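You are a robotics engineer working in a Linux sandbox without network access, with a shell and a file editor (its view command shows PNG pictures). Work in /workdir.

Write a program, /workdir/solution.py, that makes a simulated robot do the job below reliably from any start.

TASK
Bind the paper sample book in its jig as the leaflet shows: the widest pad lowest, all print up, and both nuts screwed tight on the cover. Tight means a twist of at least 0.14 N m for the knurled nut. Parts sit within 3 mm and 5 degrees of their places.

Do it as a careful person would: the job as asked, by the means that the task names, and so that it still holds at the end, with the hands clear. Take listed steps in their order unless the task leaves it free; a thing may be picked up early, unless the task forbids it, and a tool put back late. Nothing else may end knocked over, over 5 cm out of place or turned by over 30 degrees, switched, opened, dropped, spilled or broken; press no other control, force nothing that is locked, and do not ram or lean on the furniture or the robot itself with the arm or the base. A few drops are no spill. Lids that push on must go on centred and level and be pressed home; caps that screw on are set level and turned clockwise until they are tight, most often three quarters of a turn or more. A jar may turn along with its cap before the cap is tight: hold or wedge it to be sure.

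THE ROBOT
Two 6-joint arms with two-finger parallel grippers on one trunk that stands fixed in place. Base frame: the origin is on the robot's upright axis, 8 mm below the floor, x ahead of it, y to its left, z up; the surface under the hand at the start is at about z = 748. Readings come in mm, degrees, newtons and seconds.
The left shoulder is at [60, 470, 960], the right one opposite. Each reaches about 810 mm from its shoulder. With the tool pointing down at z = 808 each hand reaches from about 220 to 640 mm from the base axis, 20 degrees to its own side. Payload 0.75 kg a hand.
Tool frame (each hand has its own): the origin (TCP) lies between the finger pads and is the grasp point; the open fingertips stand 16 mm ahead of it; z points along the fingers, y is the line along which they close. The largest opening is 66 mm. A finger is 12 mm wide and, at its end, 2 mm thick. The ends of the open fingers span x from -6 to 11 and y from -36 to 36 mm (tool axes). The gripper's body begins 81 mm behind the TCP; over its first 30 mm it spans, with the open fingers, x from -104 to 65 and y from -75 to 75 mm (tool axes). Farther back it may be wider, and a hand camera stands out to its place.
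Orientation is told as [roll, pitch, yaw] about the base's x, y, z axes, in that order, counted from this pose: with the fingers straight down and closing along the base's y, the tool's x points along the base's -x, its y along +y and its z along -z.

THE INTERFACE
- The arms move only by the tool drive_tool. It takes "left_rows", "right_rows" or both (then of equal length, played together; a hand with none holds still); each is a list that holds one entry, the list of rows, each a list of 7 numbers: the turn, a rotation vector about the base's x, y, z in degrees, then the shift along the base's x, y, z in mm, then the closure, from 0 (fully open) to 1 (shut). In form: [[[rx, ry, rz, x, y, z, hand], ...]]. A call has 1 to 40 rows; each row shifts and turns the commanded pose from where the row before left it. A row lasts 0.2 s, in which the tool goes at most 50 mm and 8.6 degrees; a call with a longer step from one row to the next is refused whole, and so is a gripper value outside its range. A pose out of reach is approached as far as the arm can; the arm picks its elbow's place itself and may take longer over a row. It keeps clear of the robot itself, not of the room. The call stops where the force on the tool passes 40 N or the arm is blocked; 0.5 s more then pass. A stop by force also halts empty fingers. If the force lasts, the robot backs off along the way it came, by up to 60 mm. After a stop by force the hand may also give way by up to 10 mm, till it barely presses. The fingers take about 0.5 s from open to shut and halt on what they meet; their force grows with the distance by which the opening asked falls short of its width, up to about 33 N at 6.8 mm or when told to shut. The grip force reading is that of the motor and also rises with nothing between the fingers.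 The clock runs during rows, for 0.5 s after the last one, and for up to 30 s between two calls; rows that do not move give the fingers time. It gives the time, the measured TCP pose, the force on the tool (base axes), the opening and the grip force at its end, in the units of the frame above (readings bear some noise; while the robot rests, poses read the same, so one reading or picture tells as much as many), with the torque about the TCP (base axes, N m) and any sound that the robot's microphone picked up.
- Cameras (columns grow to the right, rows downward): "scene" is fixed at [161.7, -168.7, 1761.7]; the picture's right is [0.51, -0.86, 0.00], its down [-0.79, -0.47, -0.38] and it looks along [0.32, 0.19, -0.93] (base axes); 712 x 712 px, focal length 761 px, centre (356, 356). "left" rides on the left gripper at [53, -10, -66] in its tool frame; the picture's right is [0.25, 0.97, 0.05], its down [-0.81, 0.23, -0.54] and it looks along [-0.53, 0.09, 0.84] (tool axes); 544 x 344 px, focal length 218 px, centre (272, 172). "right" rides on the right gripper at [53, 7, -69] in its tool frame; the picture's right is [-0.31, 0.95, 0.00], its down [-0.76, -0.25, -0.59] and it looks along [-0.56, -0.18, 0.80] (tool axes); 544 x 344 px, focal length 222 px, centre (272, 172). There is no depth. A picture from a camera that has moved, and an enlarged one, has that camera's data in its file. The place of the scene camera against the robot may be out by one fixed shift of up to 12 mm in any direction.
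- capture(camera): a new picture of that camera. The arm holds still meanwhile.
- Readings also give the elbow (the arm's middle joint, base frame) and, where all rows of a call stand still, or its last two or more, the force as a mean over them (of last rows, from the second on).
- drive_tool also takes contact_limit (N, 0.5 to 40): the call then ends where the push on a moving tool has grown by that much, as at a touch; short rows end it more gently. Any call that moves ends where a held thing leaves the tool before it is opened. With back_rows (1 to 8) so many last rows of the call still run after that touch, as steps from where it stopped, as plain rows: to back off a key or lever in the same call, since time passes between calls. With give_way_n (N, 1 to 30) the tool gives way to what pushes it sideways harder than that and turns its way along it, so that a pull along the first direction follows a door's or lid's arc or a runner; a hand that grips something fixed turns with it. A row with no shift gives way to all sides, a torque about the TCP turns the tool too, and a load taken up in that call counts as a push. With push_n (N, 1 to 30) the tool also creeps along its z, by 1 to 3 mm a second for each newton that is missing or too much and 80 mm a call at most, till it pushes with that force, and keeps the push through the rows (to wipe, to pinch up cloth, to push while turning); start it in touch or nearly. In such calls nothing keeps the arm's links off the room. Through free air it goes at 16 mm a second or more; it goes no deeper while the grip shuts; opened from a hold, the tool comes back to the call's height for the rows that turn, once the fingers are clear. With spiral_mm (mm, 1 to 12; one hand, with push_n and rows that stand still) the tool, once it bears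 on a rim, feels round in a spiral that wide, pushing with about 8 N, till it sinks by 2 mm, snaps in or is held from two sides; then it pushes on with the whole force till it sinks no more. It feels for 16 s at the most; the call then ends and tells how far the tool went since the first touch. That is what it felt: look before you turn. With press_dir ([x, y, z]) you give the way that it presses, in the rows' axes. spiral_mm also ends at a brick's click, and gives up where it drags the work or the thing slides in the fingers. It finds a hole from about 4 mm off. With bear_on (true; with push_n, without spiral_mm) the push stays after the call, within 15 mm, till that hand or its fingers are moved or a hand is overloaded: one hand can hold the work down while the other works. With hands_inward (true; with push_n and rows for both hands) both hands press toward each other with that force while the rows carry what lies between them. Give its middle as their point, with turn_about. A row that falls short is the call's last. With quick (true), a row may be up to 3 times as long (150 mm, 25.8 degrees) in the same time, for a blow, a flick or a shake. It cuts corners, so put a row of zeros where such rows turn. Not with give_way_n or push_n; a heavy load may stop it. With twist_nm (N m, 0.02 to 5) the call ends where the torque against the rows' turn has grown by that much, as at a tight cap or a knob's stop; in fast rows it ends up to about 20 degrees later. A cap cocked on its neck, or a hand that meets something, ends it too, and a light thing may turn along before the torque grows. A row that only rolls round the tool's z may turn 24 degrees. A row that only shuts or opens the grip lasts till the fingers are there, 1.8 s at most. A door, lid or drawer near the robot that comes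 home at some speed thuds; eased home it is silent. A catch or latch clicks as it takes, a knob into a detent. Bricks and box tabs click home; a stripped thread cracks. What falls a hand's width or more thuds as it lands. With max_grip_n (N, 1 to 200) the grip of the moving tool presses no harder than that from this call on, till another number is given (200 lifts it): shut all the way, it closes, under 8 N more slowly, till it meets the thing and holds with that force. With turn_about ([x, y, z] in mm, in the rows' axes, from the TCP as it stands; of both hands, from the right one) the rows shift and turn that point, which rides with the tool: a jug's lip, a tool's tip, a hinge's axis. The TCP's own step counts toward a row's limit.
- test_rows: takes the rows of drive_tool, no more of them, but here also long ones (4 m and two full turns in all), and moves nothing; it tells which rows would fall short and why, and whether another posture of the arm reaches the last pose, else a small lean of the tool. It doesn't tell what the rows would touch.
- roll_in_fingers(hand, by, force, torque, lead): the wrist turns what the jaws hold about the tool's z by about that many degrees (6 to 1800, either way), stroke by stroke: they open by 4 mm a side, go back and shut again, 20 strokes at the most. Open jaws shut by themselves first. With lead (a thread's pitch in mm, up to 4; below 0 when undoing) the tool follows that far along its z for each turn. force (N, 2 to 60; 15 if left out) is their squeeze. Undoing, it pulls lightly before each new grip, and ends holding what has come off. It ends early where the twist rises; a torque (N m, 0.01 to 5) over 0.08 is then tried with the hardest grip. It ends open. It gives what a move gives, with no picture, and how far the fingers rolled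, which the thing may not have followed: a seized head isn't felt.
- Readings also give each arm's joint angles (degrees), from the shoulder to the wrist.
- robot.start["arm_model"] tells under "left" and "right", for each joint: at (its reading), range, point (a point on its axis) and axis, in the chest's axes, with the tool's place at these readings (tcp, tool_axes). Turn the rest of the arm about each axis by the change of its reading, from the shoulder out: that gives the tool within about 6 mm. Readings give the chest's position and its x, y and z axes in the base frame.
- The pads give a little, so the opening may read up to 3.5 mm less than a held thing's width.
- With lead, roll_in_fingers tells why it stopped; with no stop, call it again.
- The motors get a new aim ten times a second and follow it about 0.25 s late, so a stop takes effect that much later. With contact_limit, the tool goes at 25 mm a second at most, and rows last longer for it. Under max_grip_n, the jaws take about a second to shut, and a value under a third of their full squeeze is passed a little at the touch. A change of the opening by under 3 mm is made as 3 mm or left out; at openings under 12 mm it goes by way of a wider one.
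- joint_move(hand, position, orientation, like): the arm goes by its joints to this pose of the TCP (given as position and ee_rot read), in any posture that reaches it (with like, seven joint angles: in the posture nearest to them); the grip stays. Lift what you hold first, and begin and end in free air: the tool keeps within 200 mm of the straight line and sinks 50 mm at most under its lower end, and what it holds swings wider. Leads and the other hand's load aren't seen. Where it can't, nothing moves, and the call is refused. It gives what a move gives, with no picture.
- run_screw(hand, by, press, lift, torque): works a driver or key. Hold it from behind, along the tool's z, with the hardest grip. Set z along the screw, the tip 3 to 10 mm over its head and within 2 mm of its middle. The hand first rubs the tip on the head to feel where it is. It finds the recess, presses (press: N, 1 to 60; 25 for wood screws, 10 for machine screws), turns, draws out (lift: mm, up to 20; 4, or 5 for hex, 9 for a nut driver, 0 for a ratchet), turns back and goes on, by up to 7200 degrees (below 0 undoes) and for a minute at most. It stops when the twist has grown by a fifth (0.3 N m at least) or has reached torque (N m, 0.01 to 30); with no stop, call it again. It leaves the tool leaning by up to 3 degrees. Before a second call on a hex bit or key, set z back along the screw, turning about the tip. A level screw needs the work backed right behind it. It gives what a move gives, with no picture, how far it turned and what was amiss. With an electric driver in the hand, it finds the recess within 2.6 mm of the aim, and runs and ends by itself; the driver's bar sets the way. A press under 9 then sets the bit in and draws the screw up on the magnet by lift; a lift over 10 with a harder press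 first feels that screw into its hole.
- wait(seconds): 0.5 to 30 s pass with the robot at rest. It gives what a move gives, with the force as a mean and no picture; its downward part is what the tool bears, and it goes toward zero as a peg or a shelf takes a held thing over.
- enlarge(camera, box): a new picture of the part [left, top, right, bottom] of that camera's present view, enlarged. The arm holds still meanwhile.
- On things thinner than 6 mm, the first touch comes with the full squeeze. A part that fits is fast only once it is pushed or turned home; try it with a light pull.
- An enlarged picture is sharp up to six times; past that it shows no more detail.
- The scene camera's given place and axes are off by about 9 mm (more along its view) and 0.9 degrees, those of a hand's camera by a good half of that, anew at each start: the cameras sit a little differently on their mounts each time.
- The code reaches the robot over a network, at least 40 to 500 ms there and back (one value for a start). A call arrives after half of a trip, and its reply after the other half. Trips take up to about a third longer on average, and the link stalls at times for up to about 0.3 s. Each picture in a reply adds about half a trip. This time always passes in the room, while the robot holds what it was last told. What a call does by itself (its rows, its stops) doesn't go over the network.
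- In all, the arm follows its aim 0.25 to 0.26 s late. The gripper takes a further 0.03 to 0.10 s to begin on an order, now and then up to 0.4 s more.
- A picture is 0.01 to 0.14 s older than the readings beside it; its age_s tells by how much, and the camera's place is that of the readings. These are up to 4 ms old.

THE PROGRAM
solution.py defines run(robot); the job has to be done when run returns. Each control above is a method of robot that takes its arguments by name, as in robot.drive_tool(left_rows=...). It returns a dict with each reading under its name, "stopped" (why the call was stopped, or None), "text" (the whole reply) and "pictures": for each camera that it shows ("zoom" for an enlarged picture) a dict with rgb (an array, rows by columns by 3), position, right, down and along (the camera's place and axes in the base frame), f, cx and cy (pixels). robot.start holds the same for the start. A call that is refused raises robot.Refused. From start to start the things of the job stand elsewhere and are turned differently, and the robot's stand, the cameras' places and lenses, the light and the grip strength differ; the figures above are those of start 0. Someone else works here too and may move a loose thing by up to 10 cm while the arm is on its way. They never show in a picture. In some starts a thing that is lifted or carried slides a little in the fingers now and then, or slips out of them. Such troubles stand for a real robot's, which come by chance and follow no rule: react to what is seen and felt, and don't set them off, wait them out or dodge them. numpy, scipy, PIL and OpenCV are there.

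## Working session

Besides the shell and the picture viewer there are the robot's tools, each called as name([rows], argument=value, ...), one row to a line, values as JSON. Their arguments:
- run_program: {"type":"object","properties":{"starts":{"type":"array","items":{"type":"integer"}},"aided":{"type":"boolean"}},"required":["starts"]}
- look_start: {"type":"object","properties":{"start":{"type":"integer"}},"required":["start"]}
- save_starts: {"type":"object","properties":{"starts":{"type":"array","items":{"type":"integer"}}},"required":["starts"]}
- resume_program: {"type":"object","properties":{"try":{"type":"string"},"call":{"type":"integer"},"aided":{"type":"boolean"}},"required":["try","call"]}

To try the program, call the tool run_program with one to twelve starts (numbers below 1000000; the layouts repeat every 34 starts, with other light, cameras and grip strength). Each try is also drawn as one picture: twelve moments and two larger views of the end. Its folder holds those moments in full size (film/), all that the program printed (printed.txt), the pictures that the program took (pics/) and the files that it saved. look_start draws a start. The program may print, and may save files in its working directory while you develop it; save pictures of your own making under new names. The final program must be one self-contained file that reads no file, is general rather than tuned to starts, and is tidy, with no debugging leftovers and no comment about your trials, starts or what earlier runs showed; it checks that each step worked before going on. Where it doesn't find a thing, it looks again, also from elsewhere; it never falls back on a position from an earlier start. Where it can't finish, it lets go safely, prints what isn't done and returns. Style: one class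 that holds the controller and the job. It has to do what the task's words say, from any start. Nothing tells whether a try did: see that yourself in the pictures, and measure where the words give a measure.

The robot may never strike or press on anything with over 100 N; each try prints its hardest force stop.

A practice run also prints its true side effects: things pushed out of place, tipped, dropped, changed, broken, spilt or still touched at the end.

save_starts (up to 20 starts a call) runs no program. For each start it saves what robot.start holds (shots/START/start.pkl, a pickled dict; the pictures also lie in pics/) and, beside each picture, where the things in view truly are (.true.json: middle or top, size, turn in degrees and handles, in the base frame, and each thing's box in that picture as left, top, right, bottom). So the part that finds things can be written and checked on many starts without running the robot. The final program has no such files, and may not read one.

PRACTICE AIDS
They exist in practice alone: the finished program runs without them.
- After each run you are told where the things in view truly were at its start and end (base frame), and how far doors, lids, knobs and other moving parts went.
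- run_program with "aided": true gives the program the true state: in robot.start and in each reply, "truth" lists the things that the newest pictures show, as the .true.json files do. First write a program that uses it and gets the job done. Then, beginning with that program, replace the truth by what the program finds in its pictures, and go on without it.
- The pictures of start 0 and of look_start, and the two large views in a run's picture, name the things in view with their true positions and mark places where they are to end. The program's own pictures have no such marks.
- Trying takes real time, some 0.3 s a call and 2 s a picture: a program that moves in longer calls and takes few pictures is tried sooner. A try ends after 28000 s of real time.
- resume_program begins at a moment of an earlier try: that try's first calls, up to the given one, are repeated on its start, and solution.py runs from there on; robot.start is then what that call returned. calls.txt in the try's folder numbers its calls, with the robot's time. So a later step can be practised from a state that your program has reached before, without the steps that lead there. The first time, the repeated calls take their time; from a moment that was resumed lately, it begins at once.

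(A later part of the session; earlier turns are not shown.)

```bash
cd /workdir && cat src/f_pick.py
```

```text
    # ---- Finding and picking up ----

    def find(self, kind, near):
        """Measures the pose of a loose thing; of two nuts, the one nearer to a place."""
        for offset in (*SURVEY_OFFSETS, None):
            places = [(norm(place[:3, 3] - near) / 3000 - min(score, 0.7), place)
                      for score, place in self.spot(kind, count=4) if score > FAINT[kind]]
            for _, place in sorted(places, key=COST):
                found = self.inspect(kind, place)
                if found is not None:
                    return found
            if offset is not None:
                self.survey(offset)
        raise RuntimeError(f"the {NAMES[kind]} was not found")

    def inspect(self, kind, place):
        """Looks at a place from two sides; gives the thing's pose if it is there or close by."""
        arm = min(self.arms, key=lambda arm: norm(place[:3, 3] - arm.shoulder) + 60 * arm.parked)
        arm.closure = 0.0
        for _ in range(3):
            if not self.visit(arm, apply(place, self.outline(kind)), 250):
                return None
            self.chart(self.look(arm))
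            before, (here, around) = place, (self.spot(kind, place[:3, 3], reach)[0] for reach in (15, 130))
            score, place = around if here[0] < 0.7 * around[0] else here
            if score < FAINT[kind]:
                return None
            if norm(place[:3, 3] - before[:3, 3]) > 30:
                continue
            points = apply(place @ pose(6 * Z), self.outline(kind))
            views = [self.look(arm, points, 16)]
            self.visit(arm, points, 190, unlike=views)
            views.append(self.look(arm, points, 24))
            views = [(view, self.camera(view)) for view in views]
            found = self.measure(kind, place, views)
            if found.share > 0.6:
                blank = kind != "brass" and not self.shows_print(kind, found.pose, views)
                return found.pose @ self.overturned(kind) if blank else found.pose
        return None

    def measure(self, kind, place, views):
        """Fits a thing that lies near a place, maybe raised or tilted, and either way round."""
        if kind == "brass":
            return self.measure_nut(place, views)
        starts = [place @ pose(Z * rise, Y * tilt) for rise, tilt in ((0, 0), (12, 0), (12, 10), (12, -10))]
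        rough = max((self.fit(self.model(kind, holes=False), place @ pose(6 * Z), (10, 10, 10, 8, 8, 5), views,
                              (10, 7, 4, 2, 1), start) for start in starts), key=lambda found: found.hits)
        return max((self.fit(self.model(kind), rough.pose @ turned(Z, yaw), (2,) * 6, views, (1.5, 1))
                    for yaw in (0, 180)), key=lambda found: found.hits)

    def shows_print(self, kind, place, views):
        """Whether a view shows a part's face much rougher where its print belongs than along its back edge."""
        def roughness(view, camera, y):
            strip = grid(np.arange(-30, 30, 0.5), (y - 1, y, y + 1), SIZES[kind][2:]).reshape(-1, 3, 3) * self.scale
            shades = self.sample(view.rgb, self.pixels(view, apply(inv(camera) @ place, strip))).mean((1, 2))
            return np.percentile(np.abs(shades[8:] - shades[:-8]), 70)

        back = SIZES[kind][1] / 2 - TEXT_INSET
        line = TITLE_Y if kind == "dark" else -back
        return any(roughness(*view, line) > 2 * min(roughness(*view, back), 3.5) + 1 for view in views)

    def measure_nut(self, place, views):
        """Fits a nut that stands near a place, on its hub or its head, or lies there on its side."""
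        fits, middle = [], self.nut_middle()
        for _ in range(2):
            for tilt, yaw in [(0, 0), (180, 0), *product((NUT_LEAN, 90), range(0, 360, 20))]:
                rest, lying = self.resting(tilt), tilt % 180 > 0
                guess = place @ turned(Z, yaw) @ pose(-X * apply(rest, middle)[0]) @ rest
                doubt = (8, 8, 8, 20 if lying else 1, 1, 0.01)
                found = self.fit(self.nut_edges, guess, doubt, views, (8, 5, 3, 1.5, 1))
                if not lying or self.shows_flank(found.pose, views):
                    fits.append(found)
            best = max(fits, key=lambda found: found.share)
            place = pose((*apply(best.pose, middle)[:2], self.table))
        return best

    def shows_flank(self, nut, views):
        """Whether the views show the knurl's stripes on the near side of a nut's head, and brass where its hub is."""
        def near_side(view, camera, middle, radius):
            ring = apply(inv(camera) @ nut, self.circle_edges(middle, radius * self.scale, 0, 72)[:, 0])
            ring = np.roll(ring, 10 - norm(ring, axis=1).argmin(), 0)[:21]
            return self.tint(self.sample(view.rgb, self.pixels(view, ring)))

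        heads = np.array([near_side(*view, self.nut_middle(), SIZES["brass"][0] / 2) for view in views])
        hubs = np.array([near_side(*view, 1.5 * Z, NUT_HUB) for view in views])
        return np.median(np.abs(np.diff(heads[..., 2])), 1).max() > 0.1 and np.median(hubs[..., 1], 1).min() > 0.3

    @staticmethod
    def grasp(kind, yaw, lean, along):
        """The tool's pose in a thing's frame; a lean sends the wrist toward the tool's -x."""
        height = {"brass": 7.0, "dark": 0.5}.get(kind, 2.0) + abs(lean) / 15
        return turned(Z, yaw) @ pose((along, 0, height), X * 180) @ turned(Y, lean) @ pose(-FINGERTIP)

    def grasps(self, kind):
        """The ways to hold a thing, each with its own cost."""
        choices = product((0,), np.arange(-45, 46, 2.5), (0,)) if kind == "brass" else product(
            (0, 180), range(-35, 41, 5), range(-63, 64, 9))
        return [(((lean - 12) / 40) ** 2 + (along / 45) ** 2, self.grasp(kind, yaw, lean, along))
                for yaw, lean, along in choices]

    def stance(self, arm, tool, opening=None):
        """The cost of coming down to a pose of the tool; with an opening, the fingers have to miss the book."""
        cost = self.strain(arm, tool)
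        gap = min(self.clearance(apply(tool, BODY))) if cost < np.inf else 0
        if gap > 2 and opening is not None and norm((tool - self.jig)[:2, 3]) < 220:
            gap = min(gap, self.finger_gap(tool, opening))
        return max(cost, self.strain(arm, pose(50 * Z) @ tool)) + np.exp(1 - gap / 6) if gap > 2 else np.inf

    def misgiving(self, tool):
        """How often a pose like this one has failed."""
        return sum(norm(apply(tool - other, -HAND * Z)) < 25 for other in self.missed)

    def bareness(self, points, kind):
        """How bare of other things than this kind the table is at these points."""
        tints = self.sample(self.map, ((points[..., :2] - MAP_ORIGIN) / MAP_CELL)[..., ::-1], cv2.INTER_NEAREST)
        return np.maximum(self.likeness(tints, "table"), self.likeness(tints, kind) * (kind != "brass"))

    def effort(self, arm, kind, grasp, place, on_book=False):
        """The least cost of holding a thing at a place, and the pose of the thing for it."""
        best, half = (np.inf, place), SIZES[kind][1] * self.scale / 2
        for yaw in range(0, 360, YAW_STEP if kind == "brass" else 360):
            thing = place @ turned(Z, yaw)
            if self.solve(arm, thing @ grasp)[2] < (SEAT_ELBOW if on_book else JOINT_LOW[2]):
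                continue
            cost = self.stance(arm, thing @ grasp, None if on_book else 2 * half + 12)
            if cost < best[0] and not on_book:
                beside = grid((-8, 0, 8), np.outer((-1, 1), half + np.array([4, 8, 12])).ravel(), (0,)) + FINGERTIP
                cost += 4 * (1 - self.bareness(apply(thing @ grasp, beside), kind).mean())
            best = min(best, (cost + self.misgiving(thing @ grasp), thing), key=COST)
        return best

    def options(self, kind, place, on_book=False):
        """Each grasp of each arm, with its cost for a thing at this place."""
        return [Record(arm=arm, grasp=grasp, cost=own / 2 + cost, place=thing)
                for arm, (own, grasp) in product(self.arms, self.grasps(kind))
                for cost, thing in [self.effort(arm, kind, grasp, place, on_book)]]

    def by_the_book(self, points):
        """Whether points lie on the jig, or so close behind it that a hand would have to lean over the book."""
        x, y, _ = apply(inv(self.jig), points).T / self.scale
        return (np.abs(x) < PLATE[0] / 2) & (-PLATE[1] / 2 < y) & (y < np.where(np.abs(x) < 95, 120, PLATE[1] / 2))

    def free_places(self, kind):
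        """Costs and poses at which a thing can be laid down and taken anew, the barest first."""
        places, chance = [], np.random.default_rng(0)
        spans = (np.linspace(-half, half, 15) for half in np.array(SIZES[kind][:2]) * self.scale / 2 + 12)
        footprint, facing = grid(*spans, (0,)), to_vector(self.jig)[5]
        yaws = (0,) if kind == "brass" else range(0, 360, 30)
        for x, y, yaw in product(range(240, 660, 20), range(-400, 401, 25), yaws):
            place = pose((x, y, self.table), Z * (facing + yaw))
            points = apply(place, footprint)
            if self.by_the_book(points).any() or apply(inv(self.jig), points)[:, 1].min() < -TABLE_FRONT - 10:
                continue
            covered = np.mean(self.bareness(points, kind) < 0.3)
            if covered < (0.02 if kind == "brass" else 0.4) and self.back_gap(points).min() > 0:
                places.append((12 * covered + chance.random() / 2, place))
        return sorted(places, key=COST)

    def plan(self, kind, place, seat):
        """A grasp that takes a thing to its seat, or else one and the place where it changes grip."""
        starts, ends = self.options(kind, place), self.options(kind, seat, True)
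        start, end = min(zip(starts, ends), key=lambda pair: pair[0].cost + pair[1].cost)
        best = Record(cost=start.cost + end.cost, take=start, goal=end.place, direct=True)
        starts, ends = ([option for arm in self.arms for option in sorted(
            (option for option in options if option.arm is arm and option.cost < np.inf),
            key=lambda option: option.cost)[:20:3 if kind == "brass" else 1]] for options in (starts, ends))
        if not ends:
            raise RuntimeError(f"no hand can bring the {NAMES[kind]} to the posts")
        least = REGRASP_COST + sum(min((option.cost for option in options), default=np.inf)
                                   for options in (starts, ends))
        for own, stop in self.free_places(kind) if least < best.cost else ():
            if least + own + 0.2 > best.cost:
                break
            cost, start, goal = min(((option.cost + cost, option, goal) for option in starts
                                     for cost, goal in [self.effort(option.arm, kind, option.grasp, stop)]),
                                    key=COST)
            cost += REGRASP_COST + own
            if cost < best.cost:
                cost += min(option.cost + self.effort(option.arm, kind, option.grasp, stop)[0] for option in ends)
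            if cost < best.cost:
                best = Record(cost=cost, take=start, goal=goal, direct=False)
        return best

    def nut_middle(self):
        """The middle of a nut's head in its own frame."""
        return Z * (SIZES["brass"][2] - NUT_HEAD / 2) * self.scale

    def resting(self, tilt):
        """The pose of a nut that lies on the origin with its axis tilted toward x."""
        radius, _, top = np.multiply(SIZES["brass"], (0.5, 0.5, 1))
        profile = np.array([(NUT_HUB, 0, 0), (radius, 0, top - NUT_HEAD), (radius, 0, top)]) * self.scale
        return pose(-Z * apply(turned(Y, tilt), profile)[:, 2].min(), Y * tilt)

    def plan_righting(self, nut):
        """A grasp of a toppled nut, and the pose nearest to upright in which that hand can lay it down."""
        tilt, heading = np.degrees([np.arccos(nut[2, 2]), np.arctan2(nut[1, 2], nut[0, 2])])
        middle = self.nut_middle()
        tip = np.maximum(apply(nut, middle) - 3 * Z, (-np.inf, -np.inf, self.table + 6))
        choices = []
        for arm, yaw, lean, flip in product(self.arms, range(0, 360, 15) if tilt > 160 else (heading,),
                                            np.arange(-45, 48, 2.5), (0, 180)):
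            place = pose(apply(nut, middle), Z * yaw) @ turned(Y, tilt) @ pose(-middle)
            tool = pose(tip, Z * yaw) @ turned(Y, lean) @ turned(Z, flip) @ turned(X, 180) @ pose(-FINGERTIP)
            left = tilt - lean - RELEASE_LEAN
            rest = max(left, 90 * np.ceil(max(left - 15, 0) / 90))
            cost = self.stance(arm, tool, SIZES["brass"][1] + 12) + rest / 15 + (lean / 60) ** 2 + self.misgiving(tool)
            choices.append(Record(cost=cost, arm=arm, place=place, grasp=inv(place) @ tool, rest=self.resting(rest)))
        return min(choices, key=lambda choice: choice.cost)

    def draw_nearer(self, kind, place):
        """Hooks the shut fingers behind a thing that lies too far out, near one end, and draws it in."""
        choices, half = [], np.array(SIZES[kind][:2]) * self.scale / 2
        for arm, end in product(self.arms, (-1, 1)):
            out = unit((place[:3, 3] - arm.shoulder) * (1, 1, 0))
            pull, after = pose(-DRAW * out), pose(-DRAW * out) @ place
            hook = place[:3, 3] + out * (half[1] + 9)
            if kind != "brass":
                side = np.sign(out @ place[:3, 1])
                pull, pivot = pose(-DRAW * side * place[:3, 1] * (1, 1, 0)), pose(-X * end * half[0] / 2)
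                hook = apply(place, (end * (half[0] - 20), side * (half[1] + 9), 0))
                after = place @ pivot @ turned(Z, -20 * side * end) @ inv(pivot)
            covered = 1 - self.bareness(apply(after, self.outline(kind)), kind).mean()
            own = min(5, *(option.cost for option in self.options(kind, after)))
            own += 6 * covered if covered < 0.6 else np.inf
            for yaw, lean in product(range(0, 360, 15), range(-40, 41, 5)):
                tool = pose(hook) @ self.grasp(kind, yaw, lean, 0)
                choices.append((own + (lean / 40) ** 2 + self.stance(arm, tool, 0) + self.stance(arm, pull @ tool, 0),
                                arm, tool, pull))
        cost, arm, tool, pull = min(choices, key=COST)
        if cost == np.inf:
            raise RuntimeError(f"the {NAMES[kind]} cannot be reached")
        arm.closure = 1.0
        self.travel(arm, pose(45 * Z) @ tool, 60.0)
        self.line(arm, pose(22 * Z) @ tool)
        self.lower(arm, tool, 5.0, TOUCH)
        for step in range(9):
            goal = pose(pull[:3, 3] * step / 9) @ tool
            self.nudge(arm, goal, pull[:3, 3] / 9 + Z * np.clip((goal - self.tool(arm))[2, 3] / 2, -1, 1))
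        self.line(arm, pose(45 * Z - pull[:3, 3] / 9) @ self.tool(arm))

    def glance(self, arm, kind, place, doubt, reaches):
        """The pose of a thing as a hand sees it from close above, or None if it is not at this place."""
        view = self.look(arm, apply(place, self.outline(kind)), 24)
        found = self.fit(self.model(kind), place, self.freedom(kind) * doubt, [(view, self.camera(view))], reaches)
        return found.pose if found.share > 0.5 else None

    def grip(self, kind, take):
        """Shuts the fingers on a thing; tells whether it is between them."""
        arm, place, grasp = take.arm, take.place, take.grasp
        width = SIZES[kind][1] * self.scale
        arm.closure = 0.0
        self.travel(arm, pose(50 * Z) @ place @ grasp, 60.0)
        for height, opening, reaches in ((50, FULL_OPENING, (7, 4, 2, 1)), (22, width + 12, (3, 1.5, 0.9))):
            arm.closure = max(0.0, 1 - opening / FULL_OPENING)
            self.line(arm, pose(height * Z) @ place @ grasp)
            place = self.glance(arm, kind, place, (4, 4, 1, 1, 1, 2), reaches)
            if place is None:
                return False
        if self.lower(arm, place @ grasp, 5.0, 8.0) < -2:
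            self.line(arm, pose(7 * Z) @ place @ grasp)
            self.lower(arm, pose(0.5 * Z) @ place @ grasp, 2.0, 8.0)
        self.relax(arm)
        self.spread(arm, 0)
        arm.held = Record(kind=kind, pose=inv(self.tool(arm)) @ place)
        arm.held.pose[1, 3] = 0
        if not self.holds(arm):
            self.missed.append(place @ grasp)
            self.let_go(arm)
        return arm.held is not None

    def pick(self, kind, take):
        """Takes a thing up; tells whether it is in the hand."""
        arm = take.arm
        if not self.grip(kind, take):
            return False
        start = self.tool(arm)
        self.line(arm, pose(40 * Z) @ start)
        if self.holds(arm) and self.measure_held(arm):
            self.wipe(kind, take.place)
            return True
        if self.holds(arm):
            self.missed.append(start)
            self.line(arm, pose(3 * Z) @ start)
        self.let_go(arm)
        return False

    @staticmethod
    def freedom(kind):
        """A nut's turn about its own axis does not show."""
        return np.array([1, 1, 1, 1, 1, 0.001 if kind == "brass" else 1])

    def holds(self, arm, kind=None):
        """Whether the fingers stand as far apart as the thing is wide, less what their pads give."""
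        return abs(arm.opening + 1.1 - SIZES[kind or arm.held.kind][1] * self.scale) < 3

    def measure_held(self, arm, slack=0.0):
        """Measures how the thing sits in the fingers, ignoring a change within the slack; tells whether that worked."""
        held = arm.held
        view, finest = self.look(arm, apply(self.tool(arm) @ held.pose, self.outline(held.kind)), 24), 0.5
        if held.kind == "brass":
            view, finest = self.unmasked(view), 1.0
        doubt = self.freedom(held.kind) * (5, 1, 3, 3, 5, 1)
        found = max((self.fit(self.model(held.kind), held.pose, doubt, [(view, arm.mount @ arm.mount_error)], reaches)
                     for reaches in ((2, 1, finest), (10, 6, 3, 1.5, 1, finest))), key=lambda found: found.hits)
        if found.share > 0.45 and norm(to_vector(inv(held.pose) @ found.pose) / (1, 1, 1, 3, 3, 3)) > slack:
            held.pose = found.pose
        return found.share > 0.45

    def let_go(self, arm):
        self.relax(arm)
        self.spread(arm, SIZES[arm.held.kind][1] * self.scale + 12)
        arm.held = None
        self.line(arm, pose(45 * Z) @ self.tool(arm))

    def lay_down(self, arm, place):
        """Lays the held thing down, unless something stops the hand well short of that; tells which."""
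        if self.travel(arm, pose(30 * Z) @ place @ inv(arm.held.pose), CARRY_HEIGHT):
            self.measure_held(arm)
        goal = place @ inv(arm.held.pose)
        if self.holds(arm) and self.lower(arm, goal, 5.0) > (7 if arm.held.kind == "brass" else 20):
            self.missed.append(goal)
            self.line(arm, pose(40 * Z) @ self.tool(arm))
            return False
        self.let_go(arm)
        return True

    def set_aside(self, arm, rest=np.eye(4)):
        """Lays the held thing down, resting like this, where it is easy to take anew; gives its pose as seen."""
        kind, grasp = arm.held.kind, rest @ inv(arm.held.pose)
        for _ in range(3):
            if not self.holds(arm):
                self.let_go(arm)
                return None
            choices = [(own + cost + min(self.stance(arm, place @ turned(Z, 180) @ grasp), 2), place)
                       for own, stop in self.free_places(kind)[:250]
                       for cost, place in [self.effort(arm, kind, grasp, stop)]]
            cost, place = min(choices, key=COST, default=(np.inf, None))
            if cost < np.inf and self.lay_down(arm, place @ rest):
                return self.inspect(kind, place)
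        raise RuntimeError(f"there is no place for the {NAMES[kind]}")

    def plan_handover(self, kind, place):
        """A grasp near one end of a part, a pose of it in the air, and the other hand's grasp from the other face."""
        choices = []
        for (arm, other), along in product((self.arms, self.arms[::-1]), (-45, 45)):
            grasps = [pose(X * along) @ self.grasp(kind, yaw, lean, 0)
                      for yaw, lean in product((0, 180), range(-30, 31, 10))]
            takes = [(self.effort(arm, kind, grasp, place)[0] + grasp[2, 0] ** 2, grasp) for grasp in grasps]
            for spin in range(0, 360, 30):
                air = pose(MEETING + Z * self.table, X * 90 * arm.side) @ turned(Z, spin)
                give, grasp = min(((cost + self.stance(arm, air @ grasp), grasp) for cost, grasp in takes), key=COST)
                get, second = min(((self.stance(other, air @ self.overturned(kind) @ grasp) + grasp[2, 0] ** 2, grasp)
                                   for grasp in grasps), key=COST)
                choices.append(Record(cost=give + get, arm=arm, place=place, grasp=grasp, air=air,
                                      other=other, second=second))
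        return min(choices, key=lambda choice: choice.cost)

    def hand_over(self, giver, taker, grasp):
        """Tries to take a part from the other hand by its far face; gives the arm that has it afterwards."""
        kind = giver.held.kind
        part = self.tool(giver) @ giver.held.pose @ self.overturned(kind)
        taker.closure, taker.parked = 0.0, False
        self.cross(taker, self.solve(taker, part @ pose(90 * Z) @ grasp), 90.0)
        for distance, reaches in ((50, (10, 7, 4, 2, 1)), (22, (3, 1.5, 0.9))):
            if part is not None:
                self.line(taker, part @ pose(distance * Z) @ grasp)
                part = self.glance(taker, kind, part, (4, 4, 4, 2, 2, 2), reaches)
        if part is not None:
            self.line(taker, part @ grasp)
            self.nudge(taker, part @ grasp, Z * (part @ grasp - self.tool(taker))[2, 3])
            self.spread(taker, 0)
            if self.holds(taker, kind):
                taker.held, giver.held = Record(kind=kind, pose=inv(self.tool(taker)) @ part), None
        holder, empty = (taker, giver) if taker.held else (giver, taker)
        self.spread(empty, FULL_OPENING)
        self.line(empty, pose(-70 * Y * empty.side) @ self.tool(empty))
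        self.measure_held(holder)
        return holder

    def turn_over(self, kind, place):
        """Passes a part from hand to hand and lays it down on its other face; gives its pose as seen."""
        plan = self.plan_handover(kind, place)
        arm = plan.arm
        if plan.cost > 8:
            self.draw_nearer(kind, place)
        elif self.pick(kind, plan):
            if self.travel(arm, plan.air @ plan.grasp) and self.measure_held(arm):
                arm = self.hand_over(arm, plan.other, plan.second)
            return self.set_aside(arm)
        return self.inspect(kind, place)

    def fetch(self, kind, seat, place=None):
        """Gets a thing into a hand that can bring it to its seat; gives that arm and the seat's pose for it."""
        for _ in range(14):
            place = self.find(kind, seat[:3, 3]) if place is None else place
            if kind != "brass" and place[2, 2] < 0:
                place = self.turn_over(kind, place @ self.overturned(kind))
                continue
            toppled = kind == "brass" and place[2, 2] < 0.95
            plan = self.plan_righting(place) if toppled else self.plan(kind, place, seat)
            if plan.cost > (25 if toppled else 8):
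                self.draw_nearer(kind, place)
                place = self.inspect(kind, place)
            elif not self.pick(kind, plan if toppled else plan.take):
                place = self.inspect(kind, place)
            elif toppled:
                place = self.set_aside(plan.arm, plan.rest)
            elif plan.direct:
                return plan.take.arm, plan.goal
            elif self.lay_down(plan.take.arm, plan.goal):
                place = self.inspect(kind, plan.goal)
            else:
                place = self.set_aside(plan.take.arm)
        raise RuntimeError(f"the {NAMES[kind]} could not be picked up")

    def clear_nuts(self):
        """Moves away the nuts that the growing stack would put out of reach."""
        for score, place in self.spot("brass", apply(self.jig, 100 * Y), 100, count=3):
            behind = apply(inv(self.jig), place[:3, 3])[1] > PLATE[1] * self.scale / 2
            if score > FAINT["brass"] and behind and self.by_the_book(place[:3, 3]):
                place = self.inspect("brass", place)
                if place is not None and self.by_the_book(place[:3, 3]):
                    self.set_aside(self.fetch("brass", self.jig @ pose(90 * Z), place)[0])

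    def wipe(self, kind, place):
        """Takes a thing off the map."""
        local = np.abs((self.cells - place[:2, 3]) @ place[:2, :2])
        self.map[(local < np.array(SIZES[kind][:2]) / 2 + 8).all(2) & (self.likeness(self.map, "wood") < 0.5)] = 0
```

```bash
cd /workdir && cat src/g_bind.py src/h_job.py; cat exp/rpc.py; cat replay.py
```

```text
    # ---- Binding ----

    def seat(self, kind, post=0.0):
        """Where a part belongs on the stack, or a nut on its post."""
        return self.jig @ pose(np.array([post, POST_Y, self.stack]) * self.scale - self.holes(kind).mean(0))

    def lookout(self, arm, start, tips):
        """A pose close to this one from which the camera sees the posts' tips past the fingers and their load."""
        view, lens = self.look(arm), inv(arm.mount @ arm.mount_error)
        self.blank(view, view.free, apply(lens @ arm.held.pose, self.outline(arm.held.kind)))
        window = cv2.distanceTransform(view.free, cv2.DIST_L2, 3)

        def cost(tool):
            seen = np.minimum(self.sample(window, self.pixels(view, apply(lens @ inv(tool), tips))) / 15, 1)
            cramped = min(self.clearance(apply(tool, BODY))) < 12
            return norm(tool - start) / 100 + self.strain(arm, tool) / 2 - 2 * np.mean(seen ** 2) + 9 * cramped

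        sideways = range(-60, 61, 12)
        return min((pose(shift) @ start for shift in grid(sideways, sideways, (24, 45, 70))), key=cost)

    def spot_post(self, view, tip):
        """How far beside this place a view shows a post's chamfered tip, or None if it does not."""
        camera, radius = self.camera(view), POST_RADIUS * self.scale
        eye, neck = camera[:3, 3] - tip, -Z * CHAMFER * self.scale
        ring, across = self.circle_edges(neck, radius, 0.25, 24), unit(np.cross(Z, eye))
        top = self.circle_edges(0 * Z, radius + neck[2], 0.25, 24)
        sides = [edge(radius * out + neck, radius * out - 7 * Z, -0.25 * out, 6) for out in (-across, across)]
        edges = np.vstack([top, ring[ring[:, 0, :2] @ eye[:2] < 0], *sides])
        shifts = grid(*[np.arange(-3.5, 3.55, 0.1)] * 2, (0,))
        inner, outer = (self.sample(view.rgb, self.pixels(view, apply(inv(camera), tip + shifts[:, None] + points)))
                        for points in (edges[:, 2], 2 * edges[:, 0] - edges[:, 2]))
        score = np.log(4 + norm(inner - outer, axis=2)).mean(1)
        best = shifts[score.argmax()]
        rival = score[norm(shifts - best, axis=1) > 0.7].max()
        return best[:2] if score.max() > max(np.median(score) + 0.95, rival + 0.2) else None

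    def sight_posts(self, arm, seat):
        """Corrects a seat by where the hand that holds the thing for it sees the posts."""
        above = seat @ pose(Z * (POST_TOP - self.stack) * self.scale)
        tips = apply(above, self.holes(arm.held.kind))
        self.travel(arm, self.lookout(arm, above @ inv(arm.held.pose), tips), CARRY_HEIGHT)
        slopes, shifts = [np.diag([0.05, 0.05, 0.3, 0.3])], [np.zeros(4)]
        for tip in tips:
            view = self.look(arm, tip[None], 28)
            shift, ray = self.spot_post(view, tip), tip - self.camera(view)[:3, 3]
            if shift is not None:
                slopes.append(np.c_[np.eye(3, 2), -ray / ray[2], np.radians(np.cross(Z, tip - seat[:3, 3]))][:2])
                shifts.append(shift)
        *shift, yaw = np.linalg.lstsq(np.vstack(slopes), np.concatenate(shifts), rcond=None)[0]
        return pose(shift) @ seat @ turned(Z, yaw)

    def view_book(self, arm, points):
        """Looks at these points of the book from two sides."""
        arm.closure, views = 0.0, []
        for _ in range(2):
            self.visit(arm, apply(self.jig @ pose(15 * Z), self.outline("wood")), 215, unlike=views)
            self.sight_jig(self.look(arm, apply(self.jig, self.outline("wood"))), self.jig, (3, 1.5, 1), 0.6)
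            views.append(self.look(arm, points, 8))
        return [(view, self.camera(view)) for view in views]

    def grip_serves(self, arm, seat, slack=0.0):
        """Whether the hand still holds its thing, which may have slid, so that it can bring it to a seat."""
        if not self.holds(arm):
            return False
        self.measure_held(arm, slack)
        return self.strain(arm, seat @ inv(arm.held.pose)) < np.inf

    def touch_cover(self, arm, seat):
        """Corrects the height of a nut's seat by touching the cover with the held nut; None if it cannot."""
        beside = pose(-24 * self.jig[:3, 0] * np.sign((inv(self.jig) @ seat)[0, 3])) @ seat
        self.travel(arm, pose(30 * Z) @ beside @ inv(arm.held.pose), CARRY_HEIGHT)
        if not self.grip_serves(arm, beside):
            return None
        self.line(arm, pose(14 * Z) @ beside @ inv(arm.held.pose))
        self.lower(arm, pose(-6 * Z) @ beside @ inv(arm.held.pose), press=TOUCH)
        seat = pose(Z * self.hole_height(arm, seat)) @ seat if self.grip_serves(arm, seat, NUT_SLACK) else None
        self.line(arm, pose(28 * Z) @ self.tool(arm))
        return seat

    def hole_offsets(self, arm, seat):
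        """How far the held thing's holes are from their places in a seat."""
        holes = self.holes(arm.held.kind)
        return apply(inv(seat) @ self.tool(arm) @ arm.held.pose, holes) - holes

    def hole_height(self, arm, seat):
        return self.hole_offsets(arm, seat)[:, 2].max()

    def threaded(self, arm, seat):
        """Whether the posts are in the held thing's holes."""
        depth = (POST_TOP - self.stack) * self.scale - self.hole_height(arm, seat)
        return (self.holds(arm) and depth > (1.3 if arm.held.kind == "brass" else 3.5)
                and norm(self.hole_offsets(arm, seat)[:, :2], axis=1).max() < 6)

    @staticmethod
    def scatter(tries):
        """Aims that spiral outward from try to try."""
        return pose(apply(turned(Z, 137.5 * tries), X * 0.3 * np.sqrt(tries)))

    def thread(self, arm, seat):
        """Puts the held thing over the posts, and a part down onto the stack; tells whether that worked."""
        held, tips = arm.held, (POST_TOP - self.stack) * self.scale
        nut = held.kind == "brass"
        for tries in range(12):
            if tries % 3 == 0:
                aim = self.touch_cover(arm, seat) if nut else seat
                if aim is None:
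                    return False
                aim = self.sight_posts(arm, aim)
            self.line(arm, pose(Z * (tips + 24)) @ aim @ inv(held.pose))
            if not self.grip_serves(arm, aim, NUT_SLACK * nut):
                return False
            goal = pose(Z * tips) @ aim @ self.scatter(tries) @ inv(held.pose)
            self.line(arm, pose(15 * Z) @ goal)
            self.lower(arm, pose(4 * Z) @ goal)
            for _ in range(4):
                if norm((self.tool(arm) - goal)[:2, 3]) > 0.9:
                    self.nudge(arm, goal, 0 * Z)
            self.lower(arm, pose(-6 * Z) @ goal, press=TOUCH)
            self.measure_held(arm, NUT_SLACK * nut)
            if not nut:
                self.slide_down(arm, aim)
            elif not self.threaded(arm, aim):  # Turning backward helps a nut on, and keeps the thread from catching it.
                self.follow(arm, [self.solve(arm, self.tool(arm) @ held.pose @ turned(Z, 8) @ inv(held.pose))], 1.0)
            if self.threaded(arm, aim):
                return True
            if nut:
                self.line(arm, self.tool(arm) @ held.pose @ pose(4 * Z, 16 * Z) @ inv(held.pose))
            self.line(arm, pose(22 * Z) @ self.tool(arm))
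        return False

    def slide_down(self, arm, seat):
        """Takes the held part down the posts, level and easing it past where it sticks, till it or a finger lands."""
        misses, blocked, enough = 0, False, 1.8 if arm.held.kind == "dark" else 3.5
        for _ in range(30):
            left = min(self.hole_height(arm, seat), apply(inv(seat) @ self.tool(arm), FINGER)[:, 2].min() + 2)
            if left < min(enough + misses / 5, 3.5) or not self.threaded(arm, seat):
                return
            misses += blocked
            goal = seat @ self.scatter(misses) @ inv(arm.held.pose)
            height = (self.tool(arm) - goal)[2, 3]
            if blocked:
                self.line(arm, pose(Z * (height + 5)) @ goal)
            blocked = self.lower(arm, pose(Z * max(height - 7, -1)) @ goal) > 0.5 or height < 0
            self.measure_held(arm)

    def put_on(self, kind, post=0.0):
        """Puts a thing over the posts; gives its pose as seen afterwards."""
        place = None
        for _ in range(7):
            arm, seat = self.fetch(kind, self.seat(kind, post), place)
            if self.thread(arm, seat) or not self.holds(arm):
                self.let_go(arm)
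                found, place = self.check_seat(arm, kind, post), None
                if found is not None:
                    return found
            else:
                self.missed.append(seat @ inv(arm.held.pose))
                place = self.set_aside(arm)
        raise RuntimeError(f"the {NAMES[kind]} does not go onto the posts")

    def check_seat(self, arm, kind, post=0.0):
        """The pose of a thing that lies or hangs on the posts, or None if it is not there."""
        seat, holes, tips = self.seat(kind, post), self.holes(kind), (POST_TOP - self.stack) * self.scale
        guesses = [seat @ pose(Z * rise) for rise in np.arange(3 * (kind == "brass"), tips - 4, 6)]
        views = self.view_book(arm, np.vstack([apply(guess, self.outline(kind)) for guess in guesses]))
        found = max((self.fit(self.model(kind), guess, self.freedom(kind) * (2, 2, 4, 3, 3, 2), views, (5, 3, 2, 1))
                     for guess in guesses), key=lambda found: found.hits)
        offsets = apply(inv(seat) @ found.pose, holes) - holes - Z * tips / 2
        on_posts = (np.abs(offsets) < (3.5, 3.5, tips / 2 + 2)).all() and found.pose[2, 2] > 0.97
        return found.pose if on_posts and found.share > 0.5 else None

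    def add(self, kind):
        """Puts a pad or the cover on the stack, gripping it anew as long as it hangs on the posts."""
        found = None
        for _ in range(8):
            found = self.put_on(kind) if found is None else found
            seat = self.seat(kind)
            if apply(inv(seat) @ found, self.holes(kind))[:, 2].max() < (2 if kind == "dark" else 3.2):
                self.stack += SIZES[kind][2]
                return
            take = min(self.options(kind, found, True), key=lambda option: option.cost)
            if self.grip(kind, take):
                self.slide_down(take.arm, seat)
                self.let_go(take.arm)
            found = self.check_seat(take.arm, kind)
        raise RuntimeError(f"the {NAMES[kind]} does not go down the posts")

    # ---- Screwing ----

    def longest_stroke(self, seat):
        """The arm that can turn a nut farthest in one grip, and its grasps in the nut's seat, clockwise."""
        choices = []
        for arm, lean in product(self.arms, range(0, 41, 5)):
            grasp = self.grasp("brass", 0, -lean, 0)
            hold = np.array([turned(Z, -yaw) @ grasp for yaw in range(0, 720, YAW_STEP)])
            easy = [self.strain(arm, tool) < 1 and self.solve(arm, tool)[2] > STEADY_ELBOW
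                    and min(self.clearance(apply(tool, BODY))) > 15 for tool in seat @ pose(10 * Z) @ hold]
            choices += [(2.5 * lean - len(hold[run]) * YAW_STEP, arm, hold[run])
                        for run in ndimage.find_objects(ndimage.label(easy)[0]) if len(hold[run]) >= 10]
        if not choices:
            raise RuntimeError("a post cannot be reached")
        return min(choices, key=COST)[1:]

    def straddle(self, arm, nut, grasp):
        """Sets the open fingers on both sides of a nut on its post; gives its pose as seen, or None."""
        arm.closure = 1 - (SIZES["brass"][1] * self.scale + 14) / FULL_OPENING
        for _ in range(4):
            self.travel(arm, pose(24 * Z) @ nut @ grasp)
            seen = self.glance(arm, "brass", nut, (3, 3, 0.2, 0.05, 0.05, 1), (5, 3, 1.5, 1))
            if seen is not None:
                tool = seen @ grasp
                self.line(arm, pose(13 * Z) @ tool)
                if -4 < self.lower(arm, pose(0.5 * Z) @ tool, 3.5) < 1 and norm((self.tool(arm) - tool)[:2, 3]) < 2.2:
                    return seen
        return None

    def turn_nut(self, arm, nut, hold, step, limit=np.inf, clamp=False):
        """Grips a nut and turns it through these grasps, so many at a time; gives the twists.

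        It ends early where the twist passes the limit or the fingers slide off their place.
        With clamp, the fingertips bear on the cover and press the stack together meanwhile.
        """
        nut = self.straddle(arm, nut, hold[0])
        if nut is None:
            return []
        closure, twists, shift = arm.closure, [], np.zeros(3)
        if clamp:
            self.spread(arm, SIZES["brass"][1] * self.scale + 5)
            self.lower(arm, pose(-12 * Z) @ nut @ hold[0], press=TOUCH)
        self.spread(arm, 0)
        held = inv(self.tool(arm)) @ nut
        held[1, 3] = 0
        tools = nut @ hold[1:] @ inv(held @ hold[0])
        for part in np.split(tools, range(step, len(tools), step)) if self.holds(arm, "brass") else ():
            free = self.follow(arm, [self.solve(arm, pose(shift) @ tool) for tool in part], PRESS)
            twists.append(-arm.torque / part[-1][2, 2])
            drift = (self.tool(arm) - part[-1]) @ held[:, 3]
            shift[:2] -= drift[:2] / 2
            if not (free and twists[-1] < limit and norm(drift[:2]) < 3.5 and -4 < drift[2] < 2
                    and self.holds(arm, "brass")):
                break
        arm.closure = closure
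        self.follow(arm, [arm.joints], PRESS / 4)
        return twists

    def tighten(self, nut, readings):
        """Runs a nut down in long strokes and tries it in short ones, till so many readings show it to be tight.

        Gives the nut's place and the hardest twist that it has borne there.
        """
        twists, firm = [], []
        for _ in range(14):
            place = self.seat("brass", nut.post)
            place[:3, 3], height = nut.pose[:3, 3], nut.pose[2, 3] - place[2, 3]
            if len(firm) >= readings and height < NUT_SEATED:
                return place, max(firm)
            for _ in range(5):
                if max(twists, default=0) > SEATING_TWIST:
                    twists = self.turn_nut(nut.arm, place, nut.short, 1)
                    if height < NUT_SEATED:
                        firm += [twist for twist in np.subtract(twists, np.median(nut.idle)) if twist > FIRM_TWIST]
                else:
                    step = 5 if height > 1.3 else 3
                    twists = self.turn_nut(nut.arm, place, nut.long, step, SEATING_TWIST)
                    nut.idle += twists
                    down = np.clip(height, 0, PITCH * min(len(twists) * step, len(nut.long)) * YAW_STEP / 360)
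                    place, height = pose(-Z * down) @ place, height - down
                if not twists or len(firm) >= readings:
                    break
            self.line(nut.arm, pose(40 * Z) @ self.tool(nut.arm))
            nut.pose = self.check_seat(nut.arm, "brass", nut.post)
            if nut.pose is None:
                raise RuntimeError(f"the {nut.side} nut is no longer in its place")
        raise RuntimeError(f"the {nut.side} nut does not get tight")

    def fasten(self, side):
        """Sets a nut on a post and screws it down, at last against the clamped stack."""
        post = POSTS[side]
        nut = Record(side=side, post=post, pose=self.put_on("brass", post), idle=[])
        nut.arm, nut.long = self.longest_stroke(self.seat("brass", post))
        nut.short = nut.long[min(len(nut.long) // 2 - 1, len(nut.long) - 10):][:10]
        place, _ = self.tighten(nut, 2)
        for _ in range(3):
            self.turn_nut(nut.arm, place, nut.short, 1, clamp=True)
        self.line(nut.arm, pose(45 * Z) @ self.tool(nut.arm))
        self.nuts.append(nut)

    def try_nuts(self):
        """Tightening one nut may ease the other, so both are tried at the end."""
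        for nut in reversed(self.nuts):
            _, twist = self.tighten(nut, FIRM_READINGS)
            print(f"The {nut.side} nut sits on the cover and bears {twist:.2f} N m.")

    # ---- The job ----

    def prepare(self):
        """Calibrates both arms against the jig, maps the table and makes room behind the jig."""
        for arm in self.arms:
            self.calibrate(arm)
        for offset in SURVEY_OFFSETS:
            if self.leaflet is None:
                self.survey(offset)
        if self.leaflet is None:
            raise RuntimeError("the leaflet was not found")
        self.clear_nuts()

    def withdraw(self):
        """Lays down what a hand still holds and takes both hands out of the way."""
        for arm in sorted(self.arms, key=lambda arm: arm.parked):
            if arm.held:
                self.set_aside(arm)
        for arm in self.arms:
            self.park(arm)

    def bind(self):
        """Takes the leaflet's steps in order and reports those that are left undone."""
        steps = [("finding the jig and the leaflet", self.prepare)]
        steps += [(f"adding the {NAMES[kind]}", partial(self.add, kind)) for kind in SIZES if kind != "brass"]
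        steps += [(f"fastening the {side} nut", partial(self.fasten, side)) for side in POSTS]
        steps += [("trying both nuts", self.try_nuts)]
        try:
            while steps:
                steps[0][1]()
                del steps[0]
            print("The book is bound and both nuts are tight.")
        except (RuntimeError, ValueError, self.robot.Refused) as trouble:
            print(f"Stopped: {trouble}. Not done: {', '.join(name for name, _ in steps)}.")
        try:
            self.withdraw()
        except (RuntimeError, ValueError, self.robot.Refused) as trouble:
            print(f"The hands are not clear: {trouble}.")


def run(robot):
    BookBinder(robot).bind()
"""replays a recorded run through the clean core.py: checks that refactoring kept the behaviour"""
import sys,os
sys.path.insert(0,'/workdir')
from replay import Replay,End
import core
for run in sys.argv[1:]:
    r=Replay(os.path.abspath(run))
    try: core.run(r)
    except End as e: print('diverged',e)
    print(run,r.i,len(r.R)-1,flush=True)
"""replay.py run [n]: feeds a run's recorded replies to solution.py's code offline (in /tmp/rp)."""
import sys,os,glob,pickle,json,numpy as np
from PIL import Image
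class End(BaseException): pass
class Replay:
    class Refused(Exception): pass
    def __init__(s,run,n=10**9):
        s.R=pickle.load(open(run+'/rec.pkl','rb')); s.start=s.R[0][2]; s.i=0; s.n=n
        s.F=[f for f in sorted(glob.glob(run+'/pics/*.png'),key=lambda f:int(f.split('/')[-1].split('_')[0])) if int(f.split('/')[-1].split('_')[0])]
    def __getattr__(s,name):
        def f(**k):
            s.i+=1
            if s.i>=min(len(s.R),s.n+1) or s.R[s.i][0]!=name: raise End(s.i)
            r=s.R[s.i][2]
            for p in r['pictures'].values():
                while not np.allclose(json.load(open(s.F[0][:-3]+'json'))['position'],p['position'],atol=.2): s.F.pop(0)
                p['rgb']=np.array(Image.open(s.F.pop(0)).convert('RGB'))
            return r
        return f
def replay(run,n=10**9):
    run=os.path.abspath(run); sys.path.insert(0,'/workdir'); import solution as S
    os.system('rm -rf /tmp/rp; mkdir -p /tmp/rp'); os.chdir('/tmp/rp'); S.LOG[0]=open('log.txt','w'); b=S.BookBinder(S.Spy(Replay(run,n))); b.views=[]
    look=b.look
    def lk(*a,**k): v=look(*a,**k); v.n=b.robot.n; b.views.append(v); return v
    b.look=lk; S.dump=lambda b:None
    try: S.main(b)
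    except End as e: print('replay ended at',e)
    return S,b
if __name__=='__main__': replay(sys.argv[1],*map(int,sys.argv[2:]))
```

```bash
cd /workdir && ls runs/053_start12 runs/053_start12/pics | head -80; cat runs/053_start12/printed.txt | cut -c1-200 | head -30; cat src/dev.txt
```

```text
runs/053_start12:
calls.txt
film
film.png
log.txt
pics
printed.txt
rec.pkl
solution.py

runs/053_start12/pics:
000_left.json
000_left.png
000_right.json
000_right.png
000_scene.json
000_scene.png
004_left.json
004_left.png
007_left.json
007_left.png
009_left.json
009_left.png
010_zoom.json
010_zoom.png
013_left.json
013_left.png
014_zoom.json
014_zoom.png
017_left.json
017_left.png
018_zoom.json
018_zoom.png
021_left.json
021_left.png
022_zoom.json
022_zoom.png
026_left.json
026_left.png
027_zoom.json
027_zoom.png
030_left.json
030_left.png
031_zoom.json
031_zoom.png
034_left.json
034_left.png
035_zoom.json
035_zoom.png
038_left.json
038_left.png
039_zoom.json
039_zoom.png
043_right.json
043_right.png
046_right.json
046_right.png
048_right.json
048_right.png
049_zoom.json
049_zoom.png
052_right.json
052_right.png
053_zoom.json
053_zoom.png
055_right.json
055_right.png
056_zoom.json
056_zoom.png
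059_right.json
059_right.png
060_zoom.json
060_zoom.png
063_right.json
063_right.png
064_zoom.json
064_zoom.png
068_right.json
068_right.png
069_zoom.json
EXC AttributeError("'NoneType' object has no attribute 'pose'")


# ======== practice only ========
import pickle, time, traceback
from PIL import Image
np.set_printoptions(precision=2,suppress=True,linewidth=220)
REC=[]; LOG=[None]
def strip(r): return {**r,'pictures':{c:{k:v for k,v in p.items() if k!='rgb'} for c,p in r['pictures'].items()}}
def log(*a): print(*a,file=LOG[0],flush=True)
class Spy:
    def __init__(s,robot):
        s.r=robot; s.start=robot.start; s.Refused=robot.Refused; s.n=0; s.truth={}; s.last=robot.start; s.note(robot.start)
    def note(s,r):
        for t in r.get('truth') or []:
            s.truth[(t['name'],t['size'][1]) if t['name']!='knurled nut' else (t['name'],round(t['centre'][0]/30),round(t['centre'][1]/30))]=t
    def __getattr__(s,n):
        def f(**k):
            r=getattr(s.r,n)(**k); s.n+=1; s.note(r); REC.append((n,k,strip(r)))
            if 'left_position' in r:
                s.last=r
                x=[l for l in r['text'].split('\n') if l and not l.startswith(('left_','right_','chest','clock','left joints','right joints','stops so far','stopped in'))]
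                if x or r['stopped']: log('   !!',s.n,n,r['stopped'],x)
            return r
        return f
def P(b,*a): log('[%d %.0fs]'%(b.robot.n,b.robot.last['clock']),*a)
_fit=BookBinder.fit; NF=[0]
def overlay(b,model,place,views,name,reach,colour=None):
    ims=[]
    for v,c in views:
        im=cv2.resize((v.rgb*np.where(v.free>0,1,.7)[...,None]+np.where(v.free>0,0,40)[...,None]*np.array([1,0,0])).astype(np.uint8),None,fx=2,fy=2,interpolation=cv2.INTER_CUBIC); L=inv(c)@place
        for S in filter(len,model(inv(L)[:3,3])):
            m=b.match_edges(v,L,S,reach,colour)
            for Q,col in((b.pixels(v,apply(L,S[:,3])),(255,0,255)),(b.pixels(v,apply(L,S[:,0])),(255,0,0)),(m[m[:,7]>0,3:5],(0,255,0))):
                for p in Q:
                    if np.abs(p).max()<3000: cv2.circle(im,(int((p[0]*2+.5)*16),int((p[1]*2+.5)*16)),22,col,-1,cv2.LINE_AA,4)
        ims.append(im)
    Image.fromarray(np.hstack(ims)).save(name,quality=88)
def fit(b,model,guess,doubt,views,reaches,start=None,colour=None):
    r=_fit(b,model,guess,doubt,views,reaches,start,colour); NF[0]+=1
    who=[f.name for f in traceback.extract_stack(limit=5)[:-1] if f.name not in('<genexpr>','g','glance')][-1]
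    if who=='attempt' and doubt[3]>1 and r.share<.7: return r
    kind='brass' if getattr(model,'__name__','')=='nut_edges' else None
    if kind and (who!='straddle' or r.share<.65): pickle.dump(dict(kind=kind,who=who,posts=getattr(model,'keywords',None),scale=b.scale,stack=b.stack,guess=guess,doubt=doubt,reaches=reaches,start=start,result=r.pose,truth=b.robot.truth,
        views=[(dict(rgb=v.rgb.astype(np.uint8),free=v.free,focal=v.focal,centre=v.centre),c) for v,c in views]),open('d%04d_%s.pkl'%(b.robot.n,who),'wb'))
    if who not in QUIET or r.share<.65:
        overlay(b,model,r.pose,views,'f%04d_%d_%s.jpg'%(b.robot.n,NF[0],who),reaches[-1],colour)
        P(b,'  fit',NF[0],who,'share %.2f hits %d'%(r.share,r.hits),'moved',to_vector(inv(guess)@r.pose))
    return r
QUIET={'sight_jig','find_fingers','straddle'}
BookBinder.fit=fit
def savemap(b,name):
    M=inv(np.array([[1,.5,1/3],[-1,.5,1/3],[0,-1,1/3]])); im=np.exp((np.where(b.map>8,-9,b.map)+[-.13,-.22,4.75])@M)-6; im[b.map[...,0]>8]=(255,0,255)
    im=np.ascontiguousarray(np.clip(im,0,255).astype(np.uint8)); im=cv2.resize(im,None,fx=2,fy=2)
    px=lambda Q:(((Q[:,:2]-MAP_ORIGIN)/MAP_CELL*2+.5)[:,::-1]).astype(np.int32)
    if b.leaflet: cv2.polylines(im,[px(apply(b.leaflet.pose,[[-b.leaflet.width/2,0,0],[b.leaflet.width/2,0,0]]))],False,(255,255,255),2)
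    for k in SIZES:
        f=b.spot(k,count=4 if k=='brass' else 2); log('   ',k,[(round(float(s),2),T[:2,3].round().tolist()) for s,T in f])
        for s,T in f[:2 if k=='brass' else 1]: cv2.polylines(im,[px(apply(T,np.array([[-1,-1,0],[1,-1,0],[1,1,0],[-1,1,0]])*SIZES[k]*b.scale/2))],True,(255,0,0),1)
    Image.fromarray(im[::-1,::-1]).save(name)
_survey=BookBinder.survey
def survey(b,*a,**k):
    _survey(b,*a,**k); P(b,'survey; leaflet',to_vector(b.leaflet.pose),b.leaflet.width); savemap(b,'map%04d.png'%b.robot.n)
BookBinder.survey=survey
def report(b):
    P(b,'jig',to_vector(b.jig),'len %.2f table %.1f'%(b.scale*160,b.table))
    for a in b.arms:
        E=[]
        for s in b.sightings:
            if s.arm is a:
                T=s.jig.copy(); T[:3,3]*=b.scale/s.scale; E.append(to_vector(inv(b.jig)@b.camera(s)@T))
        log('   ',a.name,len(E),'off',a.offsets,'base',to_vector(a.base),'mount',to_vector(inv(a.finger_fit)@a.mount_error),'rms',np.sqrt(np.mean(np.square(E),0)) if E else '')
def dump(b):
    pickle.dump({k:v for k,v in b.__dict__.items() if k!='robot'},open('state%04d.pkl'%b.robot.n,'wb'))
def restore(b,f):
    b.__dict__.update(pickle.load(open(f,'rb')))
    for a in b.arms:
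        if not hasattr(a,'doubt'): a.doubt=np.diag(COMMAND_DOUBT**2)*4
def run(robot):
    LOG[0]=open('log.txt','w'); REC.append(('start',{},robot.start))
    t=time.process_time()
    if 'RESUME' in globals():
        b=BookBinder.__new__(BookBinder); b.robot=Spy(robot); b.robot.n=RESUME[1]; b.robot.last={'clock':0}
        restore(b,'/workdir/runs/%s/state%04d.pkl'%RESUME)
    else: b=BookBinder(Spy(robot))
    try: main(b)
    except Exception as e: traceback.print_exc(file=LOG[0]); print('EXC',repr(e))
    pickle.dump(REC,open('rec.pkl','wb'))
    P(b,'end cpu %.0f'%(time.process_time()-t))
def safe(f,*a,**k):
    try: f(*a,**k)
    except Exception as e: log('HookError',repr(e))
def trace(name,before=None,after=None):
    f=getattr(BookBinder,name)
    def g(b,*a,**k):
        if before: safe(before,b,*a,**k)
        r=f(b,*a,**k)
        if after: safe(after,b,r,*a,**k)
        return r
    setattr(BookBinder,name,g)
SEAT=[None]
def gdesc(G): return 'lean %.0f e %.0f flip %d'%(np.degrees(np.arcsin(G[2,0])),apply(G,FINGERTIP)[0],G[0,0]<0)
trace('plan',after=lambda b,r,kind,place,seat:P(b,'PLAN',kind,to_vector(place),r.take.arm.name,gdesc(r.take.grasp),'cost %.2f'%r.cost,'direct' if r.direct else to_vector(r.goal)))
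trace('pick',after=lambda b,r,kind,take:P(b,'PICK',kind,r,take.arm.opening,to_vector(take.grasp@take.arm.held.pose) if r else ''))
trace('thread',before=lambda b,arm,seat:SEAT.__setitem__(0,seat),after=lambda b,r,arm,seat:P(b,'ENGAGED',r))
trace('sight_posts',after=lambda b,r,arm,seat:(SEAT.__setitem__(0,r),P(b,'POSTS',to_vector(inv(seat)@r))))
trace('touch_cover',before=lambda b,arm,seat:SEAT.__setitem__(0,None),after=lambda b,r,arm,seat:r is None or P(b,'TOUCH %.1f'%(r-seat)[2,3]))
trace('slide_down',after=lambda b,r,arm,seat:P(b,'SLID %.1f'%b.hole_height(arm,seat)))
def _sp(b,r,view,tip):
    P(b,'POST',r)
    im=np.clip(view.rgb,0,255).astype(np.uint8).copy()
    for p in b.pixels(view,apply(inv(b.camera(view)),b.circle_edges(tip+(0 if r is None else np.r_[r,0]),1.5*b.scale,0,10)[:,0])): cv2.circle(im,(int(np.clip(p[0],-99,999)*16),int(np.clip(p[1],-99,999)*16)),14,(255,0,0),-1,cv2.LINE_AA,4)
    Image.fromarray(im).save('f%04d_post%s.jpg'%(b.robot.n,'_none'*(r is None)))
trace('spot_post',after=_sp)
trace('let_go',before=lambda b,arm:SEAT.__setitem__(0,None))
def _drv(b,r,arm,*a,**k):
    if SEAT[0] is not None and arm.held:
        H=apply(inv(SEAT[0])@b.tool(arm)@arm.held.pose,b.holes(arm.held.kind))-b.holes(arm.held.kind)-Z*(POST_TOP-b.stack)*b.scale
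        P(b,'     holes',H.ravel(),'lag2 %.2f Fz %.1f'%((arm.joints-arm.command)[1],b.robot.last[arm.name+'_force'][2]),'lower' if 'nudge' in [f.name for f in traceback.extract_stack(limit=6)] else 'follow')
trace('drive',after=_drv)

def nuts(b): return [(t['centre'],t['yaw']) for t in b.robot.last.get('truth') or [] if t['name']=='knurled nut']
NUT=[None,[]]
def _drv2(b,r,arm,*a,**k):
    who=[f.name for f in traceback.extract_stack(limit=6)]
    if 'turn_nut' in who and (who[2]=='follow' or who[2]=='spread' and not len(a[0])) and 'line' not in who and 'cross' not in who and 'straddle' not in who and 'lower' not in who:
        T=NUT[0]; c=apply(T[0],FINGERTIP); e=apply(b.tool(arm),FINGERTIP)-c
        NUT[1].append('[%.1f %.1f %.1f F%.0f T%.2f]'%(*e,arm.force,arm.torque))
trace('drive',after=_drv2)
def _t0(b,arm,nut,hold,*a,**k): NUT[:]=nut@hold,[]
trace('straddle',after=lambda b,r,arm,nut,grasp:(NUT[1].append('seen %s'%(None if r is None else (r-nut)[:3,3].round(1))),r is None or NUT.__setitem__(0,[r@grasp])))
trace('turn_nut',before=_t0,after=lambda b,r,arm,nut,tools,step,*a,**k:P(b,'TURN',arm.name[0]+'C'*len(k),'lean %.0f n %d step %d'%(np.degrees(np.arccos(-tools[0][2,2]*.999999)),len(tools),step),'T',*['%.0f'%(100*t) for t in r],'|',*NUT[1]))
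trace('draw_nearer',after=lambda b,r,kind,place:P(b,'DRAWN',kind))
trace('check_seat',after=lambda b,r,arm,kind,post=0.:P(b,'SEAT',kind,None if r is None else to_vector(inv(b.seat(kind,post))@r)))
trace('prepare',after=lambda b,r:(report(b),dump(b)))
trace('add',after=lambda b,r,k:(P(b,'ADDED',k),dump(b)))
trace('fasten',after=lambda b,r,k:(P(b,'FASTENED',k),dump(b)))
trace('tighten',before=lambda b,nut,n:P(b,'TIGHTEN',nut.post,n),after=lambda b,r,nut,n:P(b,'TIGHT idle %.3f'%np.median(nut.idle)))
trace('withdraw',before=lambda b:(P(b,'WITHDRAW'),dump(b)))
trace('set_aside',before=lambda b,arm,*a:(SEAT.__setitem__(0,None),P(b,'ASIDE',arm.held.kind)))
trace('slide_down',before=lambda b,arm,seat:P(b,'SLIDING'))
trace('plan_righting',after=lambda b,r,nut:P(b,'FLIP','tilt %.0f'%np.degrees(np.arccos(nut[2,2])),nut[:3,3],r.arm.name,'lean %.0f rest %.0f cost %.1f'%(np.degrees(np.arccos(-(r.place@r.grasp)[2,2]*.99999)),np.degrees(np.arccos(r.rest[2,2]*.99999)),r.cost)))
trace('inspect',after=lambda b,r,kind,place:kind!='brass' or P(b,'NUT',None if r is None else (apply(r,Z*7*b.scale),'tilt %.0f'%np.degrees(np.arccos(r[2,2]*.99999))),[(t['centre'],t.get('tilt')) for t in REC[-1][2].get('truth') or [] if t['name']=='knurled nut']))
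trace('hand_over',before=lambda b,g,t,gr:P(b,'HANDING',g.held.kind,g.name),after=lambda b,r,g,t,gr:P(b,'HANDED',r is t,to_vector(gr@r.held.pose)))
trace('turn_over',after=lambda b,r,kind,place:P(b,'FLIP',kind,None if r is None else (r[:3,3],round(r[2,2],2))))
```

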